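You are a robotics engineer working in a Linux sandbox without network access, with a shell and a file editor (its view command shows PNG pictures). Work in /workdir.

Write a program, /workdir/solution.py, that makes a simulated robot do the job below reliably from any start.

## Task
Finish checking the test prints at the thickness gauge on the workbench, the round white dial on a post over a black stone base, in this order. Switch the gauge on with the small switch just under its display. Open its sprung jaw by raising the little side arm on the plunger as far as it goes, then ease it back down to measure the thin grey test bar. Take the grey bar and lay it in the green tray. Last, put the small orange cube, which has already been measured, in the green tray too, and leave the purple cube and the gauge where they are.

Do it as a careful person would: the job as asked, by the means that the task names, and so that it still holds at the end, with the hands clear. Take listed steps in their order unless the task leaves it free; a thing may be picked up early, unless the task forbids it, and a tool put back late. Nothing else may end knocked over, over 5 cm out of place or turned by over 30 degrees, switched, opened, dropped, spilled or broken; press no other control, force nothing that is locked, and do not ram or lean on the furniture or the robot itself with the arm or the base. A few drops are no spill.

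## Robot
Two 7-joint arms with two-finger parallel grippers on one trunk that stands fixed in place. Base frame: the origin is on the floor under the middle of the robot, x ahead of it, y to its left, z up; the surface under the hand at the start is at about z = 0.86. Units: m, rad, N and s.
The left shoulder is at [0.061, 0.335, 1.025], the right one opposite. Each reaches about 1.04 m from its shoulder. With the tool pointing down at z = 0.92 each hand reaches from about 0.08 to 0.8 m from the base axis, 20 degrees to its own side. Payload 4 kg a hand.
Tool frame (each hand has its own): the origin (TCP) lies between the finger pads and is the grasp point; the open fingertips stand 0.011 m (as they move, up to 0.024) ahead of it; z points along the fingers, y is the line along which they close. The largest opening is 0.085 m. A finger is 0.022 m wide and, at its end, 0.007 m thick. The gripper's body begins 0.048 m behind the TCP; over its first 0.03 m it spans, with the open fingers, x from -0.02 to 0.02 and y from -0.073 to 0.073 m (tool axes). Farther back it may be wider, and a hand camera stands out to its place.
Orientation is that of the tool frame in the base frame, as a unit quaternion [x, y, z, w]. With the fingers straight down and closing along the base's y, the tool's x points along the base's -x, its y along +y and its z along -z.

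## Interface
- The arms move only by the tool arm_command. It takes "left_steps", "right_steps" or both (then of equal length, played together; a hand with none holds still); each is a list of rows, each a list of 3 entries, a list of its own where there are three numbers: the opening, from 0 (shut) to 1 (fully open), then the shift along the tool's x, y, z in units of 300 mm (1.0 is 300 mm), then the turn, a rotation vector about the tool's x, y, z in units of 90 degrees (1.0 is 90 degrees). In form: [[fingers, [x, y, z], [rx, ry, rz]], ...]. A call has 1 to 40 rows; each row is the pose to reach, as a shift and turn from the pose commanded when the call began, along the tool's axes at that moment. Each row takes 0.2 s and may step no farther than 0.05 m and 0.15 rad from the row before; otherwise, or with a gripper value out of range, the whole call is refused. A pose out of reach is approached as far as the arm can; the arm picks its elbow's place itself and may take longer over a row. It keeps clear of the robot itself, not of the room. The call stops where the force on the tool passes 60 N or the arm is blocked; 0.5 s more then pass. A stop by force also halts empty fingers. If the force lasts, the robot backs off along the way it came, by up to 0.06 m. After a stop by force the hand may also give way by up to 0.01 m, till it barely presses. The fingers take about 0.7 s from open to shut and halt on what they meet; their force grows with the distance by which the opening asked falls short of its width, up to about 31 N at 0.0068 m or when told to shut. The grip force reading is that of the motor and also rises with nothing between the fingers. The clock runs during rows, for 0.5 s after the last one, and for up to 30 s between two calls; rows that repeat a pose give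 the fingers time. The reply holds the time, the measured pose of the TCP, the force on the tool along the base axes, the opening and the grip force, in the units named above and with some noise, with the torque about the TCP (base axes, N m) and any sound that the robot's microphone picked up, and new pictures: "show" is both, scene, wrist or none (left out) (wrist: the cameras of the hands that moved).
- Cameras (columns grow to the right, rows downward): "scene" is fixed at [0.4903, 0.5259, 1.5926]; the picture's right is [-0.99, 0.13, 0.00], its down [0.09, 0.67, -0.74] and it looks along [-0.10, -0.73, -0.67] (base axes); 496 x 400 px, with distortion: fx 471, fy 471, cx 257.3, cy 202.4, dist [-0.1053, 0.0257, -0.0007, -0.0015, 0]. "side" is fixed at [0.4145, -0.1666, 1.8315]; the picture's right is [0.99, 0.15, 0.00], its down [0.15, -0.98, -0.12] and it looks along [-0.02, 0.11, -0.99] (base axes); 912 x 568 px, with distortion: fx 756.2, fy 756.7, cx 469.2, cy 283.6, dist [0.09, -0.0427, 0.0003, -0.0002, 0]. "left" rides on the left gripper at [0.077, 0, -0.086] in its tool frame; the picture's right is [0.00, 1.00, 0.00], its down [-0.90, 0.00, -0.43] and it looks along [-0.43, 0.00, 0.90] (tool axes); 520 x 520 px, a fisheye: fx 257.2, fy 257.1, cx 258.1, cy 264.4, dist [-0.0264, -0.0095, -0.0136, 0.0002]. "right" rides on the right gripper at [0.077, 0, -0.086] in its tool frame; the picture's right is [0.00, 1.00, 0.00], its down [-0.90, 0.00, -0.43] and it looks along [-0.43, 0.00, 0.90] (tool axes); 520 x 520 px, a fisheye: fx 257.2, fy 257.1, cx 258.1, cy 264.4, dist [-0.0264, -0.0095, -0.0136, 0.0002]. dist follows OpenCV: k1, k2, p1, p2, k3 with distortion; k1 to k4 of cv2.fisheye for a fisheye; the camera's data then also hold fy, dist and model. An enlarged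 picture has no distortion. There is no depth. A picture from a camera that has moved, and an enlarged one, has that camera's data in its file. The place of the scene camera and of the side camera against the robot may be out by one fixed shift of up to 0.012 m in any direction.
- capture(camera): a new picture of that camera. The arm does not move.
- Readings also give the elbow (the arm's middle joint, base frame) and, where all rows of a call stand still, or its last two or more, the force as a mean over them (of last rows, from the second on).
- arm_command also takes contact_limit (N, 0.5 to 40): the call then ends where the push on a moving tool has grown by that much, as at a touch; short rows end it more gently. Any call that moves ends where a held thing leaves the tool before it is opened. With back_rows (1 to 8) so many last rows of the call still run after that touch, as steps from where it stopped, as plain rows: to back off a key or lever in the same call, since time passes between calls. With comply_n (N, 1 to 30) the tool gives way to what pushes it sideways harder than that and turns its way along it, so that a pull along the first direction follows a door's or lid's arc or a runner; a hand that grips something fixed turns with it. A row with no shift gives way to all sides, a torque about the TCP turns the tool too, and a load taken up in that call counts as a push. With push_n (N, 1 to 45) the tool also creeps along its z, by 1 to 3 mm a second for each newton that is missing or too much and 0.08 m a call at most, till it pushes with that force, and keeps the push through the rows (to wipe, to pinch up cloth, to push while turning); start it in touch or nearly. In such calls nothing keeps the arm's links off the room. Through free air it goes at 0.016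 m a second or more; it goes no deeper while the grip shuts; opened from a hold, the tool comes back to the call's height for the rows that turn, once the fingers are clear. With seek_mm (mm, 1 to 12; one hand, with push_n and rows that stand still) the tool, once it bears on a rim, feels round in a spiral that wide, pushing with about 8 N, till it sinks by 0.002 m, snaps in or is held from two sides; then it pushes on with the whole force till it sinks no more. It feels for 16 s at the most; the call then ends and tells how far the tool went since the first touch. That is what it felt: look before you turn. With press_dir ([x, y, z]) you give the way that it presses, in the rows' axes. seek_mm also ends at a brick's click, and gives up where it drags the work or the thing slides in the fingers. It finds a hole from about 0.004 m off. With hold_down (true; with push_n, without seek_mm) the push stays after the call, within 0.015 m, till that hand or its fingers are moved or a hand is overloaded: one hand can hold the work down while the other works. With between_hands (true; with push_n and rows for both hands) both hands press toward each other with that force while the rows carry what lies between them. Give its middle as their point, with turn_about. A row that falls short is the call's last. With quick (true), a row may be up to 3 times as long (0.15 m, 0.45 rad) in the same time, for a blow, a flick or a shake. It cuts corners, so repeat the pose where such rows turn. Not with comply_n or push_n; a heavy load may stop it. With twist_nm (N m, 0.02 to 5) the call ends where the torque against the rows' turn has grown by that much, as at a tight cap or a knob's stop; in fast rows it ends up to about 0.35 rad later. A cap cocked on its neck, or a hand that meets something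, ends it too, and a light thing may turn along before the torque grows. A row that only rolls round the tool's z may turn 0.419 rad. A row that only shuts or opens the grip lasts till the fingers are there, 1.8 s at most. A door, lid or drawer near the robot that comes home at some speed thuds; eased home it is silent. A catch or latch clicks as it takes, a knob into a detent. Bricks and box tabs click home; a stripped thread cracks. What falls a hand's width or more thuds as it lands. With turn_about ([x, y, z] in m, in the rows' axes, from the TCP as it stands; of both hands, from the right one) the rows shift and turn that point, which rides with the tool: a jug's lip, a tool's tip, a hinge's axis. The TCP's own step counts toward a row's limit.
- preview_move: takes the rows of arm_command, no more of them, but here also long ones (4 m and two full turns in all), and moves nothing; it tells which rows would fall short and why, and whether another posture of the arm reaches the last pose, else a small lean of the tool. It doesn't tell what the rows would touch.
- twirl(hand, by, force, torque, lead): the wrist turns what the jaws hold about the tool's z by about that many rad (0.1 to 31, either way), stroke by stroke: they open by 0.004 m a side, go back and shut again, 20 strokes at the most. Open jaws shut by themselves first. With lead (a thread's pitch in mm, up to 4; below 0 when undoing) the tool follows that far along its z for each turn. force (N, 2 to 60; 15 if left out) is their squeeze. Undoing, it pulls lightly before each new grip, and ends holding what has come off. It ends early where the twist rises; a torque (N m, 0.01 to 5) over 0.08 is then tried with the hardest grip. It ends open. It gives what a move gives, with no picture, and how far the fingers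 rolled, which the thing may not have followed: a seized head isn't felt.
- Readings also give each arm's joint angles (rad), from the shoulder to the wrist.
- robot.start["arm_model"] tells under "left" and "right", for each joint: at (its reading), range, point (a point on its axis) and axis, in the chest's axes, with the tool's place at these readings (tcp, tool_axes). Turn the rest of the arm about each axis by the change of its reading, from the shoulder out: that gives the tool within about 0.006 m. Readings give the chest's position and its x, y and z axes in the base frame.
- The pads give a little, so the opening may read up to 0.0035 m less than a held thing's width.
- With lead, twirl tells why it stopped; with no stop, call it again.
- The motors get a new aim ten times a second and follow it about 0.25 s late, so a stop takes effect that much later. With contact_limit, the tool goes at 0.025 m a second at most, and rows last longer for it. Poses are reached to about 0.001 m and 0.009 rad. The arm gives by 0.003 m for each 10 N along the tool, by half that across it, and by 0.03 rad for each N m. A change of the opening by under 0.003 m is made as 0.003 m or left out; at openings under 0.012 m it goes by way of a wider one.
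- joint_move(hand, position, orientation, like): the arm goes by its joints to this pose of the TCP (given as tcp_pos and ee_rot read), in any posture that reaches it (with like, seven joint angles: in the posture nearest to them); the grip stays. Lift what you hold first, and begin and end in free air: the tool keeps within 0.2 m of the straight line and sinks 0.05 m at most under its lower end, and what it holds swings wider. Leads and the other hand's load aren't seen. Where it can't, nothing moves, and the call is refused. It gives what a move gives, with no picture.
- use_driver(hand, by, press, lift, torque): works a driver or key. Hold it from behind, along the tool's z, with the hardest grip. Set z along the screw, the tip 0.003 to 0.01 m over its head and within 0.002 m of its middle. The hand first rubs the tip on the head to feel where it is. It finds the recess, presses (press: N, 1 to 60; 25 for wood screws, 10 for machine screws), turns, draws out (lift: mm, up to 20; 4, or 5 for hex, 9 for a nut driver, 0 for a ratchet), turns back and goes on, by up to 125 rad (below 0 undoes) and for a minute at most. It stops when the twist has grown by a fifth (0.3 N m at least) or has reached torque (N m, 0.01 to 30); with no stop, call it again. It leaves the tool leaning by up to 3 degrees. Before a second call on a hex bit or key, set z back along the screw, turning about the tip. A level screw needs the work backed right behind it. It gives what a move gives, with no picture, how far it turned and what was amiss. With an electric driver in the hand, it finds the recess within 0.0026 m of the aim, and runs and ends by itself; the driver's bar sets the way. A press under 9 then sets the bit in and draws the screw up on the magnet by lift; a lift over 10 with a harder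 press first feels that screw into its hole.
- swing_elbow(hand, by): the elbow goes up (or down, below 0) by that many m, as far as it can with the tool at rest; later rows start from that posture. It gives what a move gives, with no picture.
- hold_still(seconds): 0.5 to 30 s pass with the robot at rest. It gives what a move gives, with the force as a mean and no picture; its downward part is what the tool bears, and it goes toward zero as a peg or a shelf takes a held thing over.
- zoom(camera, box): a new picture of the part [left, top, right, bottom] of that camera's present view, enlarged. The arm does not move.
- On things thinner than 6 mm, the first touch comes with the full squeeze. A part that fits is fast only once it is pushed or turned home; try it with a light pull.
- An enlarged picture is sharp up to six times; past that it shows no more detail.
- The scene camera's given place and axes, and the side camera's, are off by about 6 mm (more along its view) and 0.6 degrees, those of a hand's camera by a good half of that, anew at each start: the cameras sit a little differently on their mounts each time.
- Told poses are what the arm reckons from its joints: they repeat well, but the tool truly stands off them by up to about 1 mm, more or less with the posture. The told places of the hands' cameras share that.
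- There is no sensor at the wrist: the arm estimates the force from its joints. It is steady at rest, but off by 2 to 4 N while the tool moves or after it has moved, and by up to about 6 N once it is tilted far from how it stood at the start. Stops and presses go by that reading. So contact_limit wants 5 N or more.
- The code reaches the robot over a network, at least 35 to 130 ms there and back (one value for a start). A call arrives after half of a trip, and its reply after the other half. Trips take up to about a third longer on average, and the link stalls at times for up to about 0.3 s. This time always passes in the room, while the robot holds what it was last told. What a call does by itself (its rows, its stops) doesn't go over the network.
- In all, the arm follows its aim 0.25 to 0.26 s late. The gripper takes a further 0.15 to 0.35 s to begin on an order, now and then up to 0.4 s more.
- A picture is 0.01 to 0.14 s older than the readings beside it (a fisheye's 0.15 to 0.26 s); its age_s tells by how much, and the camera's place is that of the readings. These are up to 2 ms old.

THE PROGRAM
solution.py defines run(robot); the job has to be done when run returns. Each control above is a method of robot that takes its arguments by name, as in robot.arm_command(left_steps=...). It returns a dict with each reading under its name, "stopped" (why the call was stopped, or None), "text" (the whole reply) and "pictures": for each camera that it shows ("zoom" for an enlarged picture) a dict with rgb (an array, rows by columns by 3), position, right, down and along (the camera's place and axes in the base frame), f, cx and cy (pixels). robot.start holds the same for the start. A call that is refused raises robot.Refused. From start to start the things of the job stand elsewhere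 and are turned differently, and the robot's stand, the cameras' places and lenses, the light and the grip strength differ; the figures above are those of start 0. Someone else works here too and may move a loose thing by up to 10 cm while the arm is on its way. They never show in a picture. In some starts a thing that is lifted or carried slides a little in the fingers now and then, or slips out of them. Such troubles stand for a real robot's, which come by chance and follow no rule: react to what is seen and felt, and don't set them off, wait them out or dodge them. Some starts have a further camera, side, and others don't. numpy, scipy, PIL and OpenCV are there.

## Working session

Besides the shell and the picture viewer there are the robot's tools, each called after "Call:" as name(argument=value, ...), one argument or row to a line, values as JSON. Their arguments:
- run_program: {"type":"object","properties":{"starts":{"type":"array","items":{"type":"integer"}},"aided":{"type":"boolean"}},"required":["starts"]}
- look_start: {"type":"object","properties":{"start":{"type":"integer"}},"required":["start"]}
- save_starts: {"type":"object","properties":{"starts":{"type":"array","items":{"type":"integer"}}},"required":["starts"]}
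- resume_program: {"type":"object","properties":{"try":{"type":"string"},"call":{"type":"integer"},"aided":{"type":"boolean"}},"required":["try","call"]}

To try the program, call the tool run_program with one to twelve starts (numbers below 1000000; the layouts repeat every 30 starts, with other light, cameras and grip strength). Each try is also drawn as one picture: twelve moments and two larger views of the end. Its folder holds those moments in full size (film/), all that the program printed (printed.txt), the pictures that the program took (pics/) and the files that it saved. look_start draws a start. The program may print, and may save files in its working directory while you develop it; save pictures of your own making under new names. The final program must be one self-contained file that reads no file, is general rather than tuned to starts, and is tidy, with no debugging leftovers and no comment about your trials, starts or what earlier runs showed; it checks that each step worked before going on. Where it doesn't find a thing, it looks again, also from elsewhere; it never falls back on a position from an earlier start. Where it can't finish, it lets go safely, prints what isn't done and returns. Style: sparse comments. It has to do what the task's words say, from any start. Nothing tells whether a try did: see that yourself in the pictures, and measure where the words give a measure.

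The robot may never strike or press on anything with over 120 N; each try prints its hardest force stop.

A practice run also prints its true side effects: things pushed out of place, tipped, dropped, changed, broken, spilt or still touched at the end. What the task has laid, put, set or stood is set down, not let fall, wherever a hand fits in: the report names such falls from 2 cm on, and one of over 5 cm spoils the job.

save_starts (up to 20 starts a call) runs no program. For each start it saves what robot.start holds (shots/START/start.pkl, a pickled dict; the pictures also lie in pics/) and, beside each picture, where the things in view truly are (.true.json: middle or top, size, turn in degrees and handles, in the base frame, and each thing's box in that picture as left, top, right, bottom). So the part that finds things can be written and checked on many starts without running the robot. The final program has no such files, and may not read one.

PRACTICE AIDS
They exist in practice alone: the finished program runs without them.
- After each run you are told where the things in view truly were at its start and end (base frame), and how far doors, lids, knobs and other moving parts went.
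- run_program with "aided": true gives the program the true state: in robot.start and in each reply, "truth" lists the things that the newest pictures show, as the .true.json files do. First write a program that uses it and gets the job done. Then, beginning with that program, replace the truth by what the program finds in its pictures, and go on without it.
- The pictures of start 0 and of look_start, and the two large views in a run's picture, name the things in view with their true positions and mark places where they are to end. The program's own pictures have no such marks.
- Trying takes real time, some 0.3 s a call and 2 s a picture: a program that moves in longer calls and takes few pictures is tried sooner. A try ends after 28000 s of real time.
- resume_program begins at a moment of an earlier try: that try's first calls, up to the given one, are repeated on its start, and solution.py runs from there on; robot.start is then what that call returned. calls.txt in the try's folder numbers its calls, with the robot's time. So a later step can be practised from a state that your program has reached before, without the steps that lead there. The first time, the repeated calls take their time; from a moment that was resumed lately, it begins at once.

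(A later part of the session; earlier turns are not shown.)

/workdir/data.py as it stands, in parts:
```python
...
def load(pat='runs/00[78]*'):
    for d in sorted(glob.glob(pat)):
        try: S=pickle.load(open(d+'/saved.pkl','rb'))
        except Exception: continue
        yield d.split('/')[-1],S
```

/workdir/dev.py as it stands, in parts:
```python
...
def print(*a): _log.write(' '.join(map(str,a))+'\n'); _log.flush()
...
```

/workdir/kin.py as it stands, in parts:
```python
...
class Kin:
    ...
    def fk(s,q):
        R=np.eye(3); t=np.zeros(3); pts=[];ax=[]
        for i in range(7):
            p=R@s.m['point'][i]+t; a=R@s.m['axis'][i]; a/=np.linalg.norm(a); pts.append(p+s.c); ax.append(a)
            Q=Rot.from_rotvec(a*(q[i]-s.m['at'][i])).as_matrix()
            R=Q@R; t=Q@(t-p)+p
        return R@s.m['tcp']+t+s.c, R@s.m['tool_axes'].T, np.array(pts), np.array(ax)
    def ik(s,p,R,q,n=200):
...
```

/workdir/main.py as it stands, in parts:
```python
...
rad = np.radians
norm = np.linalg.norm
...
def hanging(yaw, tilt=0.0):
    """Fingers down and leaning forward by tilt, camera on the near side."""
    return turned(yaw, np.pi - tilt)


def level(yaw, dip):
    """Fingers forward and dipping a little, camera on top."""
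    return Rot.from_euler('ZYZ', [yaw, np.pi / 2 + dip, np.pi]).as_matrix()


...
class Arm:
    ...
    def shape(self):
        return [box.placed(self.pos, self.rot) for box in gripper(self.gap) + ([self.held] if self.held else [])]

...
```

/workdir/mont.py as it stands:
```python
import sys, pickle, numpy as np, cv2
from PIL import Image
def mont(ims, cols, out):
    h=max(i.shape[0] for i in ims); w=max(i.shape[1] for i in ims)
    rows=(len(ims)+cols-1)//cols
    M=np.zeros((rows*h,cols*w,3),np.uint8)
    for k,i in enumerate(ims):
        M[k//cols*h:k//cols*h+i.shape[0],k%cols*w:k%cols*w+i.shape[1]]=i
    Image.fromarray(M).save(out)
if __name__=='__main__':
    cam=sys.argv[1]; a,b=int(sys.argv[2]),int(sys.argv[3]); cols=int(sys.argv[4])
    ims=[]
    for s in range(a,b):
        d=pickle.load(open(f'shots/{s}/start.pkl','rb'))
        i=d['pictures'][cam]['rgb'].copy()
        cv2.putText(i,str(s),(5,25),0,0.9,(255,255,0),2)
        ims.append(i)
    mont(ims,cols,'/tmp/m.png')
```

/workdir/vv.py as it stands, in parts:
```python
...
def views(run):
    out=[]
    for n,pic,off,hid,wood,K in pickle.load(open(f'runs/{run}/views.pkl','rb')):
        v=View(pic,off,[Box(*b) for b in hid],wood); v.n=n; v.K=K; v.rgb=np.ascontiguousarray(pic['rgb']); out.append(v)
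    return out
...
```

```bash
cd /workdir && cat dev.py && cat vv.py && ls runs && ls
```

```text
# ======== development wrapper ========
import builtins, pickle, traceback, time
_log=open('log.txt','w')
def print(*a): _log.write(' '.join(map(str,a))+'\n'); _log.flush()
np.set_printoptions(suppress=True,precision=4,linewidth=200)
class Log:
    def __init__(s,robot):
        s.r=robot; s.start=robot.start; s.Refused=robot.Refused; s.known={}; s.n=0; s.saved=[]; s.clock=0
        s.note(robot.start,'start',{})
    def note(s,r,name,kw):
        s.clock=r.get('clock',s.clock)
        for t in r.get('truth') or []:
            if 'centre' not in t: continue
            n=t['name']
            if n=='test cube':
                if 'purple' in s.known: n='purple' if norm(np.subtract(t['centre'],s.known['purple']['centre']))<0.012 else 'orange'
                else: n='purple' if t['yaw']==-90 else 'orange'
            if n in('drone battery','spool roller','finished sensor board') or 'drawer' in n: continue
            o=s.known.get(n)
            if o and (norm(np.subtract(o['centre'],t['centre']))>0.003 or abs(o.get('tilt',0)-t.get('tilt',0))>2):
                print(f'   [{s.n}] moved {n} {o["centre"]} {o.get("yaw")} -> {t["centre"]} {t.get("yaw")} tilt {t.get("tilt")} {t.get("now","")}')
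            s.known[n]=t
        ex=[l for l in (r.get('text') or '').split('\n') if not l.startswith(('left','right','chest','clock')) and name not in('zoom','capture','preview_move')]
        ex=[e[:60] for e in ex if not e.startswith('stopped')]
        if ex or r.get('stopped'): print(f'   [{s.n}] {name}',(r.get('stopped') or '')[:90],ex)
        if name=='preview_move' and 'every row' not in r['text']: print(f'   [{s.n}] preview',r['text'][:200].replace('\n',' '))
    def __getattr__(s,name):
        def call(**kw):
            r=getattr(s.r,name)(**kw); s.n+=1; s.note(r,name,kw); return r
        return call
LOG=None
def _truth(kind):
    K=LOG.known
    try:
        if kind is GAUGE: c=K['thickness gauge lifter']['centre']; return np.array([c[0],c[1]+0.021,BENCH,0,0,0])
        t=K[{BAR:'printed test bar',CUBE:'orange',TRAY:'done tray'}[kind]]; return np.r_[t['centre'],rad(t['yaw']),0,0]
    except KeyError: return None
def _err(kind,p):
    t=_truth(kind)
    if t is None: return f'at {np.round(p[:3],3)} {np.round(np.degrees(p[3:]))}'
    d=p-t; sym=4 if kind is CUBE else 2; d[3]=((d[3]*sym+np.pi)%(2*np.pi)-np.pi)/sym
    return f'err {np.round(d[:3]*1000,1)} {np.round(np.degrees(d[3:]),1)}'
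_fit,_search,_depth=fit,search,[0]
def fit(views,kind,*a,**k):
    p,q=_fit(views,kind,*a,**k)
    if not _depth[0]: print(f'  [{LOG.n}] fit {kind.name} q {q:.2f}', _err(kind,p) if kind is not PADS else np.round((a[0]-p)[:3]@turned(*p[3:])*1000,1))
    return p,q
def search(views,kind,*a,**k):
    _depth[0]+=1; f=_search(views,kind,*a,**k); _depth[0]-=1
    print(f'  [{LOG.n}] search {kind.name}',[round(q,2) for _,q in f],_err(kind,f[0][0]) if f else None); return f
_vi=View.__init__
def _vinit(s,pic,offset,hid,wood=None):
    _vi(s,pic,offset,hid,wood); LOG.saved.append((LOG.n,{k:v for k,v in pic.items() if k!='truth'},offset,[(b.centre,b.size,b.rot) for b in hid],wood,dict(LOG.known)))
View.__init__=_vinit
def _trace(cls,name,after=None):
    f=getattr(cls,name)
    def g(s,*a,**k):
        print(f'[{LOG.n}] t={LOG.clock:.0f} {name}'); t=time.process_time()
        r=f(s,*a,**k)
        if after: print('   ->',after(s,r,*a),f'cpu {time.process_time()-t:.1f}')
        return r
    setattr(cls,name,g)
for _n in ('switch_on','measure','put_bar','put_cube','check_tray','inspect','let_go'): _trace(Job,_n)
_trace(Job,'face_gauge',lambda s,r:(round(float(np.ptp(np.percentile(r,[15,85]))),2), None if s.reading is None else round(float(cv2.matchTemplate(r[:,:54],s.reading[3:-3,4:50],cv2.TM_CCOEFF_NORMED).max()),2)))
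_trace(Job,'raise_side_arm',lambda s,r,*a:(r,s.right.pos[2],s.right.force))
_trace(Job,'plan',lambda s,r,*a:(r[0].hand,np.degrees([r[1].yaw,r[1].slope,r[1].lean]).round(),r[1].offset,round(s.clearance(hand_points(r[1].opening),[(r[1].pos,r[1].rot)]),4)))
_trace(Job,'pick',lambda s,r,*a:r[0].gap)
_trace(Job,'lay',lambda s,r,*a:(r,TRAY.at(s.tray).local(r)))
_att=Arm.attempt
def _attempt(s,way,**k):
    ok=_att(s,way,**k)
    if not ok: print(f'   [{LOG.n}] short {s.hand}',np.round((s.pos-way[-1][0])*1000,1),round(Rot.from_matrix(s.rot.T@way[-1][1]).magnitude(),2),s.force)
    return ok
Arm.attempt=_attempt
_run=run
def run(robot):
    global LOG
    LOG=Log(robot)
    try: _run(LOG)
    except Exception: print(traceback.format_exc()); builtins.print('CRASH')
    finally:
        print('end',LOG.n,LOG.clock); pickle.dump(LOG.saved,open('views.pkl','wb'))
import pickle,glob,numpy as np,cv2,main
from main import *
from mont import mont
def views(run):
    out=[]
    for n,pic,off,hid,wood,K in pickle.load(open(f'runs/{run}/views.pkl','rb')):
        v=View(pic,off,[Box(*b) for b in hid],wood); v.n=n; v.K=K; v.rgb=np.ascontiguousarray(pic['rgb']); out.append(v)
    return out
def label(im,t):
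    im=im.copy(); cv2.putText(im,str(t),(3,16),0,0.5,(255,255,0),1); return im
if __name__=='__main__':
    import sys
    sz=int(sys.argv[1]); cols=int(sys.argv[2]); ims=[]
    for a in sys.argv[3:]:
        run,ns=a.split(':'); V={v.n:v for v in views(run)}
        for n in ns.split(','):
            m=None
            if '/' in n: n,m=n.split('/')
            v=V[int(n)]; im=v.rgb if m is None else np.dstack([(np.nan_to_num(v.maps[m],nan=0.3).clip(0,1)*255).astype(np.uint8)]*3)
            ims.append(label(cv2.resize(im,(sz,sz),interpolation=cv2.INTER_AREA),run[-7:]+' '+n))
    mont(ims,cols,'/tmp/m.png')
003_start0
004_start0
005_start0
006_start0
007_start1
007_start22
008_start15
008_start17
008_start2
008_start24
008_start25
008_start28
008_start3
008_start5
008_start7
008_start9
009_start0
010_start1
010_start24
010_start25
010_start9
aided.py
col.py
data.py
dev.py
kin.py
lib.py
main.py
mont.py
pics
runs
see.py
shots
show.py
solution.py
start0
t1.py
t2.py
t3.py
t4.py
t5.py
tab.py
tv.py
v.py
vv.py
```

```bash
cd /workdir && cat runs/010_start25/log.txt && cat runs/010_start25/calls.txt | cut -c1-260 | tail -12 && cat runs/010_start1/log.txt
```

```text
  [5] fit finger pads q 0.60 [-2.2  3.2 -1.2]
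  [9] fit finger pads q 0.46 [ 0.4 -0.1  0.5]
  [12] fit finger pads q 0.33 [ 0.3 -0.4  0.6]
  [15] fit finger pads q 0.34 [ 8.5 -4.4 -9.2]
  [18] fit finger pads q 0.48 [-0.  -0.7  1.3]
Stopped, because it found no way there; nothing moved. Not done: get the arms ready; switch the gauge on; raise the plunger and ease it back down; lay the grey bar in the tray; put the orange cube in the tray; check that both lie in the tray.
[19] t=23 let_go
end 19 23.1
8 11.1 s capture
9 11.2 s zoom
10 13.1 s arm_command
11 13.2 s capture
12 13.3 s zoom
13 16.4 s arm_command
14 16.4 s capture
15 16.5 s zoom
16 21.2 s arm_command
17 21.3 s capture
18 21.4 s zoom
19 23.1 s arm_command
  [5] fit finger pads q 0.55 [-1.3  1.5  2.7]
  [9] fit finger pads q 0.49 [ 0.9  4.8 -0.1]
  [12] fit finger pads q 0.42 [ 0.5  0.6 -0.6]
  [15] fit finger pads q 0.35 [ 11.   -5.3 -16.3]
  [18] fit finger pads q 0.48 [ 0.4  1.3 -0.2]
[20] t=32 switch_on
[20] t=32 face_gauge
  [22] search thickness gauge [0.52, 0.31, 0.3, 0.16, 0.15] err [4.7 3.4 0. ] [0.7 0.  0. ]
  [23] fit thickness gauge q 0.78 err [-2.3  2.4  3.9] [0.2 0.  0. ]
  [27] fit thickness gauge q 0.75 err [-0.5  1.5  1.4] [0.6 0.  0. ]
   -> (0.04, None) cpu 1.0
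   [32] moved thickness gauge power switch [0.688, -0.07, 1.026] None -> [0.688, -0.07, 1.036] None tilt None 24.0
   [32] arm_command  ['heard: click']
[33] t=51 face_gauge
  [37] fit thickness gauge q 0.70 err [1.  1.7 0.8] [0.9 0.  0. ]
   -> (0.92, 0.13) cpu 0.2
[38] t=54 measure
[41] t=61 raise_side_arm
   [42] moved thickness gauge lifter [0.715, -0.091, 0.96] None -> [0.715, -0.091, 0.991] None tilt None 0.0427
   [47] arm_command  ['heard: thud']
   -> (True, np.float64(0.9924), array([ -1.5,   2.7, -11.7])) cpu 0.0
   [52] moved thickness gauge lifter [0.715, -0.091, 0.999] None -> [0.715, -0.091, 0.96] None tilt None 0.0115
[53] t=91 face_gauge
  [57] fit thickness gauge q 0.70 err [0.6 1.2 1.1] [-0.5  0.   0. ]
   -> (0.95, 0.98) cpu 0.2
[58] t=94 put_bar
  [65] search green tray [0.8, 0.46, 0.42, 0.37, 0.32] err [-2.2 -2.9  0. ] [-0.2  0.   0. ]
  [65] search grey bar [0.83, 0.71, 0.45, 0.35, 0.22] err [-6.3 -4.6 -4.1] [ 0.6  4.5 16.8]
[65] t=109 inspect
  [73] search grey bar [0.95, 0.54, 0.51, 0.24, 0.08] err [ 1.7 -2.7 -5.3] [-1.2  0.8  0.7]
  [73] fit grey bar q 0.94 err [ 1.5 -2.7 -4.9] [-0.3  0.4 -1.1]
  [73] fit grey bar q 0.94 err [ 1.7 -2.6 -5. ] [-0.3  0.   0. ]
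  [73] fit grey bar q 0.41 err [  8.9  -9.3 -12.4] [-1.4  0.  90. ]
[73] t=118 pick
[73] t=118 plan
   -> ('left', array([-0.,  0., 29.]), array([-0.0389,  0.    ,  0.0214]), np.float64(0.0128)) cpu 0.9
  [79] fit grey bar q 0.92 err [ 3.8 -0.2 -1.5] [0.3 0.  0. ]
   [84] moved thickness gauge lifter [0.715, -0.091, 0.96] None -> [0.715, -0.091, 0.949] None tilt None -0.0
   [84] moved printed test bar [0.691, -0.075, 0.901] -180.0 -> [0.691, -0.034, 0.901] 180.0 tilt 0 
   [85] moved printed test bar [0.691, -0.034, 0.901] 180.0 -> [0.594, -0.033, 0.946] 180.0 tilt 1 
   -> 0.024 cpu 1.1
[85] t=142 lay
   [87] moved printed test bar [0.594, -0.033, 0.946] 180.0 -> [0.28, 0.16, 0.948] -72.0 tilt 0 
  [88] fit green tray q 0.72 err [-1.7  2.3  0. ] [0.3 0.  0. ]
   [89] moved printed test bar [0.281, 0.16, 0.948] -72.0 -> [0.281, 0.161, 0.893] -73.0 tilt 1 
   [90] moved printed test bar [0.281, 0.161, 0.893] -73.0 -> [0.28, 0.16, 0.869] -72.0 tilt 0 
   [90] arm_command stopped in row 15 (left hand): the force on the tool changed by as much as was asked; the  []
   [90] short left [-0.3  0.1 10.1] 0.0 [ 0.1 -2.1  0.5]
   -> (array([0.2795, 0.1632, 0.869 ]), array([-0.0002, -0.0002, -0.016 ])) cpu 0.4
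  [95] search grey bar [0.99, 0.84] err [-2.1  8.6 -2.2] [-0.2 -5.1  2.9]
[95] t=156 put_cube
  [100] search green tray [0.83, 0.51, 0.46, 0.35, 0.23] err [-2.7 -0.9  0. ] [-0.4  0.   0. ]
  [100] search orange cube [0.76, 0.4, 0.4, 0.36, 0.34] err [-1.4 -0.5  0.5] [-1.3  0.   0. ]
[100] t=164 inspect
  [108] search orange cube [0.99, 0.91, 0.62, 0.45, 0.16] err [0.4 0.2 1.1] [ 1.7 -5.  -3.9]
  [108] fit orange cube q 0.99 err [ 1.9  0.3 -1.6] [0.4 1.2 0.3]
  [108] fit orange cube q 0.99 err [ 1.5  0.2 -1.1] [0.9 0.  0. ]
[108] t=173 pick
[108] t=173 plan
   -> ('left', array([60.,  0.,  0.]), array([-0.    ,  0.    ,  0.0124]), np.float64(0.0162)) cpu 1.5
  [113] fit orange cube q 1.00 err [ 0.6  0.9 -1.1] [0.3 0.  0. ]
   [118] moved orange [0.572, 0.069, 0.873] -120.0 -> [0.572, 0.069, 0.952] -120.0 tilt 1 
   -> 0.0248 cpu 1.6
[118] t=187 lay
   [120] moved orange [0.572, 0.068, 0.952] -120.0 -> [0.567, 0.06, 0.873] 137.0 tilt 91 
   [120] arm_command stopped in row 4 (left hand): the held thing left the tool; the commanded pose is now the  []
orange cube: it slipped out of the fingers; trying again
[120] t=189 let_go
  [127] search green tray [0.78, 0.44, 0.42, 0.33, 0.23] err [-2.2 -1.7  0. ] [-0.  0.  0.]
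  [127] search orange cube [0.85, 0.83, 0.49, 0.44, 0.06] err [ 4.7 -0.9 -9.3] [3.9 6.5 3.2]
[127] t=198 inspect
  [135] search orange cube [0.99, 0.6, 0.58, 0.13] err [ 3.1  0.2 -2.1] [-0.7  0.9  1. ]
  [135] fit orange cube q 0.97 err [ 1.9  0.1 -0.9] [ 0.3  2.7 -0.1]
  [135] fit orange cube q 0.99 err [ 1.9  0.3 -1. ] [0.2 0.  0. ]
[135] t=206 pick
[135] t=206 plan
   -> ('left', array([46.,  0.,  0.]), array([-0.    ,  0.    ,  0.0124]), np.float64(0.0162)) cpu 1.4
  [140] fit orange cube q 0.99 err [ 1.1  0.8 -1.5] [-0.9  0.   0. ]
   [145] moved orange [0.566, 0.06, 0.873] 136.0 -> [0.565, 0.059, 0.952] 136.0 tilt 90 
   -> 0.0248 cpu 1.6
[145] t=220 lay
   [147] moved orange [0.565, 0.059, 0.952] 136.0 -> [0.235, 0.15, 0.955] 108.0 tilt 90 
  [148] fit green tray q 0.90 err [0.4 0.4 0. ] [0.1 0.  0. ]
   [149] moved orange [0.236, 0.15, 0.955] 108.0 -> [0.235, 0.15, 0.901] 108.0 tilt 90 
   [150] moved orange [0.235, 0.15, 0.901] 108.0 -> [0.235, 0.15, 0.876] 108.0 tilt 90 
   [150] arm_command stopped in row 15 (left hand): the force on the tool changed by as much as was asked; the  []
   [150] short left [0.3 0.2 9.8] 0.0 [ 0.2 -0.7  1.5]
   -> (array([0.2373, 0.1506, 0.8753]), array([-0.0001, -0.0447, -0.0097])) cpu 0.4
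  [155] search orange cube [1.0] err [  8.6   2.  -10.2] [ -1.2 -19.4  -8.1]
[155] t=235 check_tray
  [160] search green tray [0.75, 0.41, 0.41, 0.36, 0.23] err [-2.2 -1.5  0. ] [-0.2  0.   0. ]
  [160] search grey bar [0.86, 0.48, 0.11, 0.1, 0.05] err [ 0.  -0.1 -9.8] [-0.3 -6.9  7.6]
  [160] search orange cube [0.73] err [-1.  -0.9 -8.3] [-1.5 -0.3  1.2]
Done: the gauge is on, the bar is measured, and bar and cube lie in the tray.
end 160 241.3
```

```bash
cd /workdir && cat kin.py && ls runs/010_start1 runs/010_start1/film && cat runs/010_start1/printed.txt | head -50
```

```text
import numpy as np, pickle
from scipy.spatial.transform import Rotation as Rot
from lib import frame
def aim(pitch,yaw=0):
    p,y=np.radians([pitch,yaw]); return np.array([np.cos(p)*np.cos(y),np.cos(p)*np.sin(y),-np.sin(p)])
class Kin:
    def __init__(s,start,hand):
        m=start['arm_model'][hand]; s.m={k:np.array(v) for k,v in m.items()}; s.c=np.array(start['chest position'])
    def fk(s,q):
        R=np.eye(3); t=np.zeros(3); pts=[];ax=[]
        for i in range(7):
            p=R@s.m['point'][i]+t; a=R@s.m['axis'][i]; a/=np.linalg.norm(a); pts.append(p+s.c); ax.append(a)
            Q=Rot.from_rotvec(a*(q[i]-s.m['at'][i])).as_matrix()
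            R=Q@R; t=Q@(t-p)+p
        return R@s.m['tcp']+t+s.c, R@s.m['tool_axes'].T, np.array(pts), np.array(ax)
    def ik(s,p,R,q,n=200):
        q=np.array(q,float)
        for _ in range(n):
            P,Q,pts,ax=s.fk(q)
            e=np.r_[p-P,0.3*Rot.from_matrix(R@Q.T).as_rotvec()]
            if np.linalg.norm(e)<2e-4: break
            J=np.r_[np.cross(ax,P-pts).T,0.3*ax.T]
            dq=J.T@np.linalg.solve(J@J.T+1e-4*np.eye(6),e)
            q+=dq*min(1,0.2/np.abs(dq).max())
        return q,np.linalg.norm(e)
if __name__=='__main__':
    np.set_printoptions(precision=3,suppress=True,linewidth=150)
    for st in (0,22,28):
        d=pickle.load(open(f'shots/{st}/start.pkl','rb'))
        k=Kin(d,'right')
        q0,_=k.ik(np.array([0.36,-0.2,1.2]),frame([0,0,-1],[-1,0,0]),d['right_joint angles'])
        q1,e=k.ik(np.array([0.5,-0.1,1.15]),frame(aim(20),[0,0,1]),[0.5,0.5,-0.5,2.2,-1,-1.4,0.6]); print(q0,q1,e)
        for t in np.linspace(0,1,7):
            P,R,pts,_=k.fk(q0+(q1-q0)*t); print('  ',P,R[:,2],pts[3])
    for p in ([0.66,-0.07,1.0],[0.7,-0.11,0.945],[0.75,-0.16,0.945],[0.75,-0.02,1.0],[0.6,-0.26,0.945],[0.6,0.08,1.0]):
        q,e=k.ik(np.array(p),frame(aim(15),[0,0,1]),q1); print(p,q,e,k.fk(q)[2][[3,5]].ravel())
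runs/010_start1:
calls.txt
film
film.png
log.txt
pics
printed.txt
solution.py
views.pkl

runs/010_start1/film:
00_0s.png
01_17s.png
02_32s.png
03_49s.png
04_72s.png
05_89s.png
06_105s.png
07_131s.png
08_156s.png
09_187s.png
10_211s.png
11_241s.png
```

```bash
cd /workdir && grep -n "joint_move" -B6 -A3 aided.py | head -80
```

```text
98-        return 'every row' in t
99-    def comfy(s,p,yaw,tilt):
100-        d=np.linalg.norm(p-0.31*hanging(yaw,tilt)[:,2]-s.shoulder)
101-        turn=s.side*(s.unwound(p,yaw)-s.azimuth(p))
102-        return 0.30<d<0.715 and rad(15)<turn<rad(345)
103-    def joints(s,p,R,like):
104:        s.read(s.robot.joint_move(hand=s.hand,position=list(map(float,p)),orientation=Rot.from_matrix(R).as_quat().tolist(),like=like))
105-        print('joints',s.q)
106-    def look(s,tag):
107-        pic=s.robot.capture(camera=s.hand)['pictures'][s.hand]; s.robot.saved.append((tag,pic,dict(s.robot.known),s.pos,s.rot,s.gap)); s.pic=pic; return pic
```

```bash
cd /workdir && cat > /tmp/a.py <<'E'
import pickle,numpy as np
np.set_printoptions(precision=3,suppress=True,linewidth=200)
for st in range(30):
    d=pickle.load(open(f'shots/{st}/start.pkl','rb'))
    print(st,np.array(d['right_tcp_pos']),np.array(d['right_ee_rot']),np.array(d['right_joint angles']),np.array(d['left_tcp_pos']),np.array(d['left_joint angles']))
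print(np.array(d['arm_model']['right']['range']))
print(np.array(d['arm_model']['left']['range']))
E
python3 /tmp/a.py
```

```text
0 [ 0.308 -0.216  1.227] [0.001 1.    0.    0.   ] [ 1.433 -0.14   0.831  1.361  0.108  1.873  2.567] [0.441 0.131 1.136] [ 0.197  0.309 -0.421  1.227  0.124  1.63   2.55 ]
1 [ 0.418 -0.191  1.156] [0.    1.    0.    0.001] [-0.096  0.215 -0.611  1.302  0.124  1.66   2.649] [0.406 0.216 1.113] [-0.66   0.463 -1.515  1.489  0.464  1.618  2.316]
2 [ 0.42  -0.187  1.113] [0.001 1.    0.    0.   ] [-0.368  0.316 -1.038  1.426  0.272  1.552  2.487] [0.409 0.209 1.161] [ 0.08   0.148 -0.304  1.337  0.044  1.663  2.766]
3 [ 0.418 -0.193  1.113] [0.002 1.    0.001 0.001] [-0.447  0.337 -1.145  1.438  0.305  1.559  2.461] [0.35  0.138 1.171] [ 0.464  0.089 -0.134  1.367  0.012  1.686  2.546]
4 [ 0.364 -0.094  1.17 ] [0.001 1.    0.    0.   ] [ 0.653  0.175 -0.003  1.269  0.     1.698  2.484] [0.43  0.164 1.113] [-0.002  0.265 -0.574  1.381  0.143  1.536  2.581]
5 [ 0.298 -0.229  1.231] [-0.001  1.    -0.001  0.   ] [ 1.401 -0.18   0.775  1.374  0.133  1.895  2.55 ] [0.371 0.066 1.19 ] [ 0.703  0.239  0.005  1.121 -0.002  1.782  2.442]
6 [ 0.345 -0.151  1.164] [0.001 1.    0.    0.   ] [ 0.154  0.075 -0.447  1.41   0.033  1.663  2.545] [0.426 0.173 1.113] [-0.145  0.274 -0.745  1.4    0.185  1.539  2.555]
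7 [ 0.413 -0.201  1.159] [-0.001  1.     0.     0.   ] [-0.293  0.234 -0.853  1.311  0.176  1.674  2.615] [0.357 0.118 1.199] [ 0.429  0.147 -0.232  1.215  0.033  1.784  2.491]
8 [ 0.332 -0.177  1.191] [0.001 1.    0.    0.   ] [0.56  0.003 0.054 1.389 0.    1.747 2.634] [0.441 0.127 1.113] [ 0.134  0.328 -0.52   1.293  0.161  1.56   2.51 ]
9 [ 0.398 -0.231  1.165] [0.001 1.    0.    0.001] [-0.565  0.202 -1.068  1.358  0.178  1.682  2.667] [0.349 0.142 1.186] [ 0.55   0.082 -0.026  1.325  0.002  1.733  2.566]
10 [ 0.416 -0.195  1.113] [0.    1.    0.    0.001] [-0.408  0.297 -1.049  1.445  0.257  1.545  2.515] [0.365 0.091 1.187] [ 0.667  0.187  0.009  1.197 -0.002  1.758  2.484]
11 [ 0.337 -0.168  1.214] [0. 1. 0. 0.] [ 0.548  0.037  0.024  1.283 -0.002  1.822  2.616] [0.344 0.153 1.179] [ 0.471  0.056 -0.091  1.375  0.005  1.707  2.581]
12 [ 0.406 -0.216  1.178] [-0.001  1.     0.     0.002] [-0.44   0.23  -1.004  1.281  0.199  1.728  2.623] [0.364 0.095 1.148] [ 0.59   0.171 -0.08   1.344  0.014  1.627  2.471]
13 [ 0.338 -0.165  1.206] [0.001 1.    0.    0.   ] [0.546 0.04  0.016 1.302 0.    1.798 2.609] [0.352 0.134 1.172] [ 0.567  0.093 -0.023  1.358  0.002  1.689  2.553]
14 [ 0.398 -0.23   1.113] [0. 1. 0. 0.] [-0.693  0.286 -1.283  1.52   0.274  1.539  2.553] [0.371 0.063 1.136] [ 0.628  0.232 -0.103  1.307  0.024  1.602  2.414]
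15 [ 0.425 -0.177  1.143] [0.001 1.    0.    0.   ] [-0.033  0.239 -0.578  1.314  0.131  1.623  2.616] [0.423 0.18  1.133] [-0.035  0.229 -0.557  1.356  0.12   1.592  2.634]
16 [ 0.349 -0.141  1.161] [0. 1. 0. 0.] [ 0.23   0.093 -0.389  1.401  0.035  1.653  2.525] [0.348 0.144 1.185] [0.571 0.077 0.002 1.335 0.    1.731 2.571]
17 [ 0.361 -0.103  1.164] [0. 1. 0. 0.] [ 0.63   0.155 -0.016  1.309  0.002  1.677  2.498] [0.388 0.246 1.18 ] [ 0.038  0.073 -0.229  1.354  0.017  1.716  2.878]
18 [ 0.429 -0.166  1.138] [0.    1.    0.001 0.   ] [-0.002  0.26  -0.578  1.304  0.141  1.616  2.588] [0.331 0.177 1.196] [ 0.52   0.007  0.01   1.372 -0.002  1.763  2.634]
19 [ 0.438 -0.141  1.143] [0.001 1.    0.    0.   ] [ 0.08   0.311 -0.569  1.227  0.166  1.649  2.527] [0.349 0.141 1.175] [ 0.6    0.077  0.03   1.365 -0.002  1.7    2.571]
20 [ 0.343 -0.153  1.213] [-0.001  1.     0.    -0.001] [ 0.543  0.072 -0.012  1.248  0.     1.824  2.59 ] [0.429 0.164 1.113] [-0.063  0.276 -0.66   1.381  0.168  1.539  2.559]
21 [ 0.422 -0.183  1.113] [0.    1.    0.    0.001] [-0.295  0.297 -0.937  1.417  0.239  1.545  2.517] [0.417 0.194 1.148] [-0.134  0.213 -0.648  1.335  0.129  1.635  2.649]
22 [ 0.392 -0.241  1.155] [0.    1.    0.    0.001] [-0.792  0.37  -1.532  1.41   0.374  1.705  2.457] [0.368 0.077 1.203] [ 0.648  0.225 -0.049  1.098  0.01   1.815  2.447]
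23 [ 0.351 -0.298  1.223] [0.001 1.    0.    0.   ] [ 1.806 -0.325  1.187  1.339  0.319  1.913  2.611] [0.446 0.113 1.112] [ 0.222  0.344 -0.438  1.26   0.143  1.567  2.505]
24 [ 0.417 -0.193  1.14 ] [0.    1.    0.001 0.   ] [-0.225  0.232 -0.771  1.361  0.161  1.611  2.615] [0.345 0.151 1.189] [0.56  0.063 0.003 1.333 0.    1.744 2.583]
25 [ 0.348 -0.142  1.171] [0. 1. 0. 0.] [0.588 0.075 0.016 1.382 0.    1.686 2.569] [0.361 0.107 1.185] [ 0.552  0.159 -0.106  1.241  0.019  1.744  2.489]
26 [ 0.363 -0.098  1.201] [0.001 1.    0.    0.   ] [ 0.627  0.182 -0.031  1.157  0.005  1.803  2.485] [0.432 0.159 1.113] [ 0.101  0.257 -0.445  1.372  0.112  1.536  2.604]
27 [ 0.345 -0.15   1.17 ] [0. 1. 0. 0.] [ 0.487  0.059 -0.077  1.4    0.005  1.681  2.578] [0.339 0.164 1.17 ] [ 0.295  0.037 -0.25   1.426  0.009  1.679  2.599]
28 [ 0.362 -0.283  1.143] [-0.002  1.     0.001 -0.001] [ 1.859 -0.374  1.229  1.593  0.351  1.672  2.529] [0.369 0.075 1.157] [ 0.649  0.209 -0.047  1.267  0.01   1.665  2.445]
29 [ 0.409 -0.209  1.113] [0. 1. 0. 0.] [-0.408  0.236 -0.944  1.478  0.19   1.525  2.609] [0.363 0.1   1.181] [ 0.665  0.166  0.024  1.241 -0.003  1.735  2.499]
[[-3.054  3.054]
 [-2.199  2.199]
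 [-3.054  3.054]
 [ 0.035  2.531]
 [-3.054  3.054]
 [-2.042  2.042]
 [-3.054  3.054]]
[[-3.054  3.054]
 [-2.199  2.199]
 [-3.054  3.054]
 [ 0.035  2.531]
 [-3.054  3.054]
 [-2.042  2.042]
 [-3.054  3.054]]
```

```bash
cd /workdir && grep -n "\.joints(" -B5 -A3 aided.py | head -60; grep -h "joints" runs/008_*/log.txt runs/008_*/printed.txt 2>/dev/null | head -40
```

```text
117-def job(robot):
118-    K=robot.known
119-    L=Arm(robot,'left'); R=Arm(robot,'right')
120-    L.go([0.36,0.26,1.2],hanging(0)); L.look('park')
121-    R.go([0.38,-0.17,1.2],hanging(0))
122:    R.joints([0.54,-0.13,1.15],level(rad(20),rad(5)),[0.5,0.1,0,2.2,-0.2,-0.7,0.2])
123-    R.go([0.48,-0.07,1.13],level(0,rad(20))); print(R.q); R.look('survey')
124-    def G(x,y,z):
125-        c=K['thickness gauge lifter']['centre']; return np.array([c[0]+x,c[1]+0.021+y,BENCH+z])
--
140-    R.look('top')
141-    R.go(G(0.012,-0.04,0.088)-tip,T,step=0.002,rest=5)
142-    R.go(G(-0.07,-0.04,0.088)-tip,T,step=0.015)
143-    R.go(G(-0.14,0,0.17),T); R.fingers(1); R.look('after'); R.zoom('afterz',G(-0.03,0,0.115),130)
144-    R.go([0.54,-0.13,1.15],level(rad(20),rad(5)))
145:    R.joints([0.38,-0.17,1.2],hanging(0),[0.47,0.1,0,1.3,0,1.75,2.65])
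146-    R.look('rdown')
147-    R.go([0.33,-0.33,1.18],hanging(rad(-30))); R.look('rpark')
148-    # bar
joints [0.234, 0.115, -0.236, 2.466, -0.147, -0.927, 0.11]
joints [0.405, 0.122, -0.066, 1.232, 0.009, 1.785, 2.667]
joints [0.223, 0.119, -0.258, 2.466, -0.169, -0.932, 0.122]
joints [0.424, 0.12, -0.044, 1.237, 0.005, 1.782, 2.672]
joints [0.169, 0.126, -0.318, 2.466, -0.176, -0.944, 0.131]
joints [0.374, 0.126, -0.101, 1.23, 0.01, 1.787, 2.669]
joints [0.208, 0.12, -0.267, 2.468, -0.157, -0.934, 0.113]
joints [0.414, 0.122, -0.054, 1.232, 0.005, 1.785, 2.674]
joints [0.246, 0.113, -0.229, 2.464, -0.159, -0.922, 0.11]
joints [0.389, 0.126, -0.087, 1.23, 0.012, 1.789, 2.669]
joints [0.283, 0.115, -0.19, 2.468, -0.154, -0.93, 0.106]
joints [0.408, 0.124, -0.066, 1.232, 0.01, 1.785, 2.67]
joints [0.168, 0.122, -0.312, 2.466, -0.164, -0.934, 0.124]
joints [0.405, 0.12, -0.068, 1.236, 0.01, 1.782, 2.667]
joints [0.307, 0.108, -0.157, 2.464, -0.145, -0.913, 0.096]
joints [0.38, 0.124, -0.103, 1.232, 0.017, 1.785, 2.665]
joints [0.223, 0.122, -0.257, 2.468, -0.162, -0.939, 0.119]
joints [0.389, 0.124, -0.086, 1.232, 0.01, 1.785, 2.669]
joints [0.166, 0.122, -0.319, 2.464, -0.169, -0.93, 0.131]
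joints [0.37, 0.126, -0.103, 1.232, 0.01, 1.785, 2.669]
```

```bash
cd /workdir && cat > /tmp/a.py <<'E'
import sys; sys.path.insert(0,'/workdir')
import pickle,numpy as np
from kin import Kin
from main import *
np.set_printoptions(precision=3,suppress=True,linewidth=200)
d=pickle.load(open('shots/25/start.pkl','rb')); k=Kin(d,'right')
def path(q0,q1):
    P=np.array([k.fk(q0+(q1-q0)*t)[0] for t in np.linspace(0,1,41)])
    a,b=P[0],P[-1]; u=b-a; s=np.clip((P-a)@u/(u@u),0,1)
    return norm(P-a-s[:,None]*u,axis=1).max().round(3), (min(a[2],b[2])-P[:,2].min()).round(3), P[:,0].max().round(3)
q1,_=k.ik(np.array([0.54,-0.13,1.15]),level(rad(20),rad(5)),[0.22,0.12,-0.25,2.466,-0.16,-0.93,0.12])
for name,p,R in [('canon',[0.38,-0.17,1.2],hanging(0)),('w30',[0.36,-0.18,1.22],hanging(rad(-2.6)))]:
  for q in ([0.47,0.1,0,1.3,0,1.75,2.65],[1.8,-0.3,1.2,1.4,0.3,1.8,2.6],[-0.8,0.37,-1.5,1.4,0.37,1.7,2.46]):
    q0,e=k.ik(np.array(p),R,q); print(name,q0,path(q0,q1))
print()
q0,e=k.ik(np.array([0.38,-0.17,1.2]),hanging(0),[0.47,0.1,0,1.3,0,1.75,2.65])
for p0 in ([0.38,-0.17,1.2],[0.42,-0.17,1.15],[0.45,-0.2,1.15],[0.45,-0.2,1.12]):
 for tilt in (0,20,35):
  q0,e=k.ik(np.array(p0),hanging(0,rad(tilt)),[0.47,0.1,0,1.3,0,1.75,2.65])
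  for p1,dip in ([0.54,-0.13,1.15],5),([0.54,-0.13,1.15],20),([0.56,-0.15,1.2],5),([0.56,-0.13,1.12],15):
    q1,_=k.ik(np.array(p1),level(rad(20),rad(dip)),[0.22,0.12,-0.25,2.466,-0.16,-0.93,0.12]); print(p0,tilt,p1,dip,q0,q1,path(q0,q1))
E
python3 /tmp/a.py
```

```text
canon [ 0.463  0.12   0.004  1.236 -0.     1.785  2.683] (np.float64(0.083), np.float64(0.057), np.float64(0.567))
canon [ 2.574 -0.256  1.799  1.265  0.257  1.81   2.436] (np.float64(0.114), np.float64(0.005), np.float64(0.544))
canon [-0.436  0.356 -1.39   1.21   0.364  1.847  2.302] (np.float64(0.168), np.float64(0.083), np.float64(0.545))
w30 [ 0.465  0.077  0.007  1.219 -0.     1.845  2.638] (np.float64(0.077), np.float64(0.05), np.float64(0.566))
w30 [ 2.451 -0.175  1.768  1.248  0.179  1.855  2.467] (np.float64(0.099), np.float64(0.013), np.float64(0.549))
w30 [-0.521  0.299 -1.427  1.192  0.312  1.89   2.298] (np.float64(0.154), np.float64(0.072), np.float64(0.546))

[0.38, -0.17, 1.2] 0 [0.54, -0.13, 1.15] 5 [ 0.463  0.12   0.004  1.236 -0.     1.785  2.683] [ 0.222  0.118 -0.253  2.466 -0.158 -0.932  0.113] (np.float64(0.083), np.float64(0.057), np.float64(0.567))
[0.38, -0.17, 1.2] 0 [0.54, -0.13, 1.15] 20 [ 0.463  0.12   0.004  1.236 -0.     1.785  2.683] [ 0.189 -0.045 -0.244  2.261 -0.254 -0.304  0.204] (np.float64(0.058), np.float64(0.025), np.float64(0.541))
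[0.38, -0.17, 1.2] 0 [0.56, -0.15, 1.2] 5 [ 0.463  0.12   0.004  1.236 -0.     1.785  2.683] [ 0.13  -0.001 -0.202  2.341  0.026 -0.682 -0.019] (np.float64(0.074), np.float64(0.069), np.float64(0.583))
[0.38, -0.17, 1.2] 0 [0.56, -0.13, 1.12] 15 [ 0.463  0.12   0.004  1.236 -0.     1.785  2.683] [ 0.196  0.107 -0.235  2.353 -0.144 -0.63   0.12 ] (np.float64(0.054), np.float64(0.031), np.float64(0.569))
[0.38, -0.17, 1.2] 20 [0.54, -0.13, 1.15] 5 [ 0.548 -0.102 -0.075  1.521  0.195  1.438  2.52 ] [ 0.222  0.118 -0.253  2.466 -0.158 -0.932  0.113] (np.float64(0.087), np.float64(0.033), np.float64(0.545))
[0.38, -0.17, 1.2] 20 [0.54, -0.13, 1.15] 20 [ 0.548 -0.102 -0.075  1.521  0.195  1.438  2.52 ] [ 0.189 -0.045 -0.244  2.261 -0.254 -0.304  0.204] (np.float64(0.069), np.float64(0.011), np.float64(0.54))
[0.38, -0.17, 1.2] 20 [0.56, -0.15, 1.2] 5 [ 0.548 -0.102 -0.075  1.521  0.195  1.438  2.52 ] [ 0.13  -0.001 -0.202  2.341  0.026 -0.682 -0.019] (np.float64(0.07), np.float64(0.046), np.float64(0.563))
[0.38, -0.17, 1.2] 20 [0.56, -0.13, 1.12] 15 [ 0.548 -0.102 -0.075  1.521  0.195  1.438  2.52 ] [ 0.196  0.107 -0.235  2.353 -0.144 -0.63   0.12 ] (np.float64(0.071), np.float64(0.012), np.float64(0.56))
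[0.38, -0.17, 1.2] 35 [0.54, -0.13, 1.15] 5 [ 0.567 -0.24  -0.186  1.741  0.39   1.197  2.322] [ 0.222  0.118 -0.253  2.466 -0.158 -0.932  0.113] (np.float64(0.109), np.float64(0.026), np.float64(0.54))
[0.38, -0.17, 1.2] 35 [0.54, -0.13, 1.15] 20 [ 0.567 -0.24  -0.186  1.741  0.39   1.197  2.322] [ 0.189 -0.045 -0.244  2.261 -0.254 -0.304  0.204] (np.float64(0.083), np.float64(0.009), np.float64(0.54))
[0.38, -0.17, 1.2] 35 [0.56, -0.15, 1.2] 5 [ 0.567 -0.24  -0.186  1.741  0.39   1.197  2.322] [ 0.13  -0.001 -0.202  2.341  0.026 -0.682 -0.019] (np.float64(0.084), np.float64(0.041), np.float64(0.56))
[0.38, -0.17, 1.2] 35 [0.56, -0.13, 1.12] 15 [ 0.567 -0.24  -0.186  1.741  0.39   1.197  2.322] [ 0.196  0.107 -0.235  2.353 -0.144 -0.63   0.12 ] (np.float64(0.091), np.float64(0.006), np.float64(0.56))
[0.42, -0.17, 1.15] 0 [0.54, -0.13, 1.15] 5 [ 0.433  0.191  0.024  1.311 -0.005  1.639  2.732] [ 0.222  0.118 -0.253  2.466 -0.158 -0.932  0.113] (np.float64(0.093), np.float64(0.079), np.float64(0.571))
[0.42, -0.17, 1.15] 0 [0.54, -0.13, 1.15] 20 [ 0.433  0.191  0.024  1.311 -0.005  1.639  2.732] [ 0.189 -0.045 -0.244  2.261 -0.254 -0.304  0.204] (np.float64(0.059), np.float64(0.046), np.float64(0.543))
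[0.42, -0.17, 1.15] 0 [0.56, -0.15, 1.2] 5 [ 0.433  0.191  0.024  1.311 -0.005  1.639  2.732] [ 0.13  -0.001 -0.202  2.341  0.026 -0.682 -0.019] (np.float64(0.091), np.float64(0.046), np.float64(0.587))
[0.42, -0.17, 1.15] 0 [0.56, -0.13, 1.12] 15 [ 0.433  0.191  0.024  1.311 -0.005  1.639  2.732] [ 0.196  0.107 -0.235  2.353 -0.144 -0.63   0.12 ] (np.float64(0.059), np.float64(0.049), np.float64(0.572))
[0.42, -0.17, 1.15] 20 [0.54, -0.13, 1.15] 5 [ 0.514 -0.032 -0.041  1.618  0.189  1.262  2.555] [ 0.222  0.118 -0.253  2.466 -0.158 -0.932  0.113] (np.float64(0.084), np.float64(0.054), np.float64(0.546))
[0.42, -0.17, 1.15] 20 [0.54, -0.13, 1.15] 20 [ 0.514 -0.032 -0.041  1.618  0.189  1.262  2.555] [ 0.189 -0.045 -0.244  2.261 -0.254 -0.304  0.204] (np.float64(0.061), np.float64(0.031), np.float64(0.54))
[0.42, -0.17, 1.15] 20 [0.56, -0.15, 1.2] 5 [ 0.514 -0.032 -0.041  1.618  0.189  1.262  2.555] [ 0.13  -0.001 -0.202  2.341  0.026 -0.682 -0.019] (np.float64(0.071), np.float64(0.024), np.float64(0.564))
[0.42, -0.17, 1.15] 20 [0.56, -0.13, 1.12] 15 [ 0.514 -0.032 -0.041  1.618  0.189  1.262  2.555] [ 0.196  0.107 -0.235  2.353 -0.144 -0.63   0.12 ] (np.float64(0.063), np.float64(0.027), np.float64(0.56))
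[0.42, -0.17, 1.15] 35 [0.54, -0.13, 1.15] 5 [ 0.535 -0.165 -0.143  1.849  0.416  1.001  2.314] [ 0.222  0.118 -0.253  2.466 -0.158 -0.932  0.113] (np.float64(0.103), np.float64(0.048), np.float64(0.54))
[0.42, -0.17, 1.15] 35 [0.54, -0.13, 1.15] 20 [ 0.535 -0.165 -0.143  1.849  0.416  1.001  2.314] [ 0.189 -0.045 -0.244  2.261 -0.254 -0.304  0.204] (np.float64(0.074), np.float64(0.03), np.float64(0.54))
[0.42, -0.17, 1.15] 35 [0.56, -0.15, 1.2] 5 [ 0.535 -0.165 -0.143  1.849  0.416  1.001  2.314] [ 0.13  -0.001 -0.202  2.341  0.026 -0.682 -0.019] (np.float64(0.079), np.float64(0.021), np.float64(0.56))
[0.42, -0.17, 1.15] 35 [0.56, -0.13, 1.12] 15 [ 0.535 -0.165 -0.143  1.849  0.416  1.001  2.314] [ 0.196  0.107 -0.235  2.353 -0.144 -0.63   0.12 ] (np.float64(0.083), np.float64(0.022), np.float64(0.56))
[0.45, -0.2, 1.15] 0 [0.54, -0.13, 1.15] 5 [ 0.369  0.232  0.069  1.259 -0.016  1.651  2.839] [ 0.222  0.118 -0.253  2.466 -0.158 -0.932  0.113] (np.float64(0.092), np.float64(0.079), np.float64(0.586))
[0.45, -0.2, 1.15] 0 [0.54, -0.13, 1.15] 20 [ 0.369  0.232  0.069  1.259 -0.016  1.651  2.839] [ 0.189 -0.045 -0.244  2.261 -0.254 -0.304  0.204] (np.float64(0.046), np.float64(0.045), np.float64(0.55))
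[0.45, -0.2, 1.15] 0 [0.56, -0.15, 1.2] 5 [ 0.369  0.232  0.069  1.259 -0.016  1.651  2.839] [ 0.13  -0.001 -0.202  2.341  0.026 -0.682 -0.019] (np.float64(0.094), np.float64(0.046), np.float64(0.598))
[0.45, -0.2, 1.15] 0 [0.56, -0.13, 1.12] 15 [ 0.369  0.232  0.069  1.259 -0.016  1.651  2.839] [ 0.196  0.107 -0.235  2.353 -0.144 -0.63   0.12 ] (np.float64(0.053), np.float64(0.049), np.float64(0.582))
[0.45, -0.2, 1.15] 20 [0.54, -0.13, 1.15] 5 [ 0.443 -0.005  0.018  1.591  0.15   1.239  2.691] [ 0.222  0.118 -0.253  2.466 -0.158 -0.932  0.113] (np.float64(0.064), np.float64(0.051), np.float64(0.556))
[0.45, -0.2, 1.15] 20 [0.54, -0.13, 1.15] 20 [ 0.443 -0.005  0.018  1.591  0.15   1.239  2.691] [ 0.189 -0.045 -0.244  2.261 -0.254 -0.304  0.204] (np.float64(0.041), np.float64(0.028), np.float64(0.54))
[0.45, -0.2, 1.15] 20 [0.56, -0.15, 1.2] 5 [ 0.443 -0.005  0.018  1.591  0.15   1.239  2.691] [ 0.13  -0.001 -0.202  2.341  0.026 -0.682 -0.019] (np.float64(0.063), np.float64(0.022), np.float64(0.572))
[0.45, -0.2, 1.15] 20 [0.56, -0.13, 1.12] 15 [ 0.443 -0.005  0.018  1.591  0.15   1.239  2.691] [ 0.196  0.107 -0.235  2.353 -0.144 -0.63   0.12 ] (np.float64(0.038), np.float64(0.025), np.float64(0.562))
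[0.45, -0.2, 1.15] 35 [0.54, -0.13, 1.15] 5 [ 0.475 -0.149 -0.056  1.839  0.358  0.941  2.473] [ 0.222  0.118 -0.253  2.466 -0.158 -0.932  0.113] (np.float64(0.071), np.float64(0.041), np.float64(0.54))
[0.45, -0.2, 1.15] 35 [0.54, -0.13, 1.15] 20 [ 0.475 -0.149 -0.056  1.839  0.358  0.941  2.473] [ 0.189 -0.045 -0.244  2.261 -0.254 -0.304  0.204] (np.float64(0.054), np.float64(0.024), np.float64(0.54))
[0.45, -0.2, 1.15] 35 [0.56, -0.15, 1.2] 5 [ 0.475 -0.149 -0.056  1.839  0.358  0.941  2.473] [ 0.13  -0.001 -0.202  2.341  0.026 -0.682 -0.019] (np.float64(0.062), np.float64(0.014), np.float64(0.56))
[0.45, -0.2, 1.15] 35 [0.56, -0.13, 1.12] 15 [ 0.475 -0.149 -0.056  1.839  0.358  0.941  2.473] [ 0.196  0.107 -0.235  2.353 -0.144 -0.63   0.12 ] (np.float64(0.057), np.float64(0.016), np.float64(0.56))
[0.45, -0.2, 1.12] 0 [0.54, -0.13, 1.15] 5 [ 0.368  0.23   0.066  1.356 -0.015  1.555  2.839] [ 0.222  0.118 -0.253  2.466 -0.158 -0.932  0.113] (np.float64(0.099), np.float64(0.064), np.float64(0.58))
[0.45, -0.2, 1.12] 0 [0.54, -0.13, 1.15] 20 [ 0.368  0.23   0.066  1.356 -0.015  1.555  2.839] [ 0.189 -0.045 -0.244  2.261 -0.254 -0.304  0.204] (np.float64(0.058), np.float64(0.032), np.float64(0.547))
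[0.45, -0.2, 1.12] 0 [0.56, -0.15, 1.2] 5 [ 0.368  0.23   0.066  1.356 -0.015  1.555  2.839] [ 0.13  -0.001 -0.202  2.341  0.026 -0.682 -0.019] (np.float64(0.097), np.float64(0.035), np.float64(0.594))
[0.45, -0.2, 1.12] 0 [0.56, -0.13, 1.12] 15 [ 0.368  0.23   0.066  1.356 -0.015  1.555  2.839] [ 0.196  0.107 -0.235  2.353 -0.144 -0.63   0.12 ] (np.float64(0.062), np.float64(0.062), np.float64(0.577))
[0.45, -0.2, 1.12] 20 [0.54, -0.13, 1.15] 5 [ 0.442 -0.001  0.017  1.682  0.155  1.144  2.675] [ 0.222  0.118 -0.253  2.466 -0.158 -0.932  0.113] (np.float64(0.072), np.float64(0.037), np.float64(0.552))
[0.45, -0.2, 1.12] 20 [0.54, -0.13, 1.15] 20 [ 0.442 -0.001  0.017  1.682  0.155  1.144  2.675] [ 0.189 -0.045 -0.244  2.261 -0.254 -0.304  0.204] (np.float64(0.047), np.float64(0.016), np.float64(0.54))
[0.45, -0.2, 1.12] 20 [0.56, -0.15, 1.2] 5 [ 0.442 -0.001  0.017  1.682  0.155  1.144  2.675] [ 0.13  -0.001 -0.202  2.341  0.026 -0.682 -0.019] (np.float64(0.066), np.float64(0.013), np.float64(0.569))
[0.45, -0.2, 1.12] 20 [0.56, -0.13, 1.12] 15 [ 0.442 -0.001  0.017  1.682  0.155  1.144  2.675] [ 0.196  0.107 -0.235  2.353 -0.144 -0.63   0.12 ] (np.float64(0.047), np.float64(0.038), np.float64(0.561))
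[0.45, -0.2, 1.12] 35 [0.54, -0.13, 1.15] 5 [ 0.467 -0.137 -0.065  1.925  0.387  0.849  2.426] [ 0.222  0.118 -0.253  2.466 -0.158 -0.932  0.113] (np.float64(0.08), np.float64(0.028), np.float64(0.54))
[0.45, -0.2, 1.12] 35 [0.54, -0.13, 1.15] 20 [ 0.467 -0.137 -0.065  1.925  0.387  0.849  2.426] [ 0.189 -0.045 -0.244  2.261 -0.254 -0.304  0.204] (np.float64(0.057), np.float64(0.013), np.float64(0.54))
[0.45, -0.2, 1.12] 35 [0.56, -0.15, 1.2] 5 [ 0.467 -0.137 -0.065  1.925  0.387  0.849  2.426] [ 0.13  -0.001 -0.202  2.341  0.026 -0.682 -0.019] (np.float64(0.064), np.float64(0.007), np.float64(0.56))
[0.45, -0.2, 1.12] 35 [0.56, -0.13, 1.12] 15 [ 0.467 -0.137 -0.065  1.925  0.387  0.849  2.426] [ 0.196  0.107 -0.235  2.353 -0.144 -0.63   0.12 ] (np.float64(0.062), np.float64(0.03), np.float64(0.56))
```

```bash
cd /workdir && python3 -c "
import pickle
print([(n,p['rgb'].shape[0]) for n,p,*_ in pickle.load(open('runs/010_start1/views.pkl','rb'))])" && python3 vv.py 380 4 010_start1:105,108,113,132,135,140,155,160
```

```text
[(4, 520), (5, 520), (8, 520), (9, 520), (11, 520), (12, 520), (14, 520), (15, 520), (17, 520), (18, 520), (22, 520), (23, 520), (26, 520), (27, 520), (28, 520), (36, 520), (37, 520), (38, 520), (56, 520), (57, 520), (58, 520), (64, 520), (65, 520), (69, 520), (70, 520), (72, 520), (73, 520), (78, 520), (79, 520), (88, 520), (94, 520), (95, 520), (99, 520), (100, 520), (104, 520), (105, 520), (107, 520), (108, 520), (112, 520), (113, 520), (126, 520), (127, 520), (131, 520), (132, 520), (134, 520), (135, 520), (139, 520), (140, 520), (148, 520), (154, 520), (155, 520), (159, 520), (160, 520)]
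```

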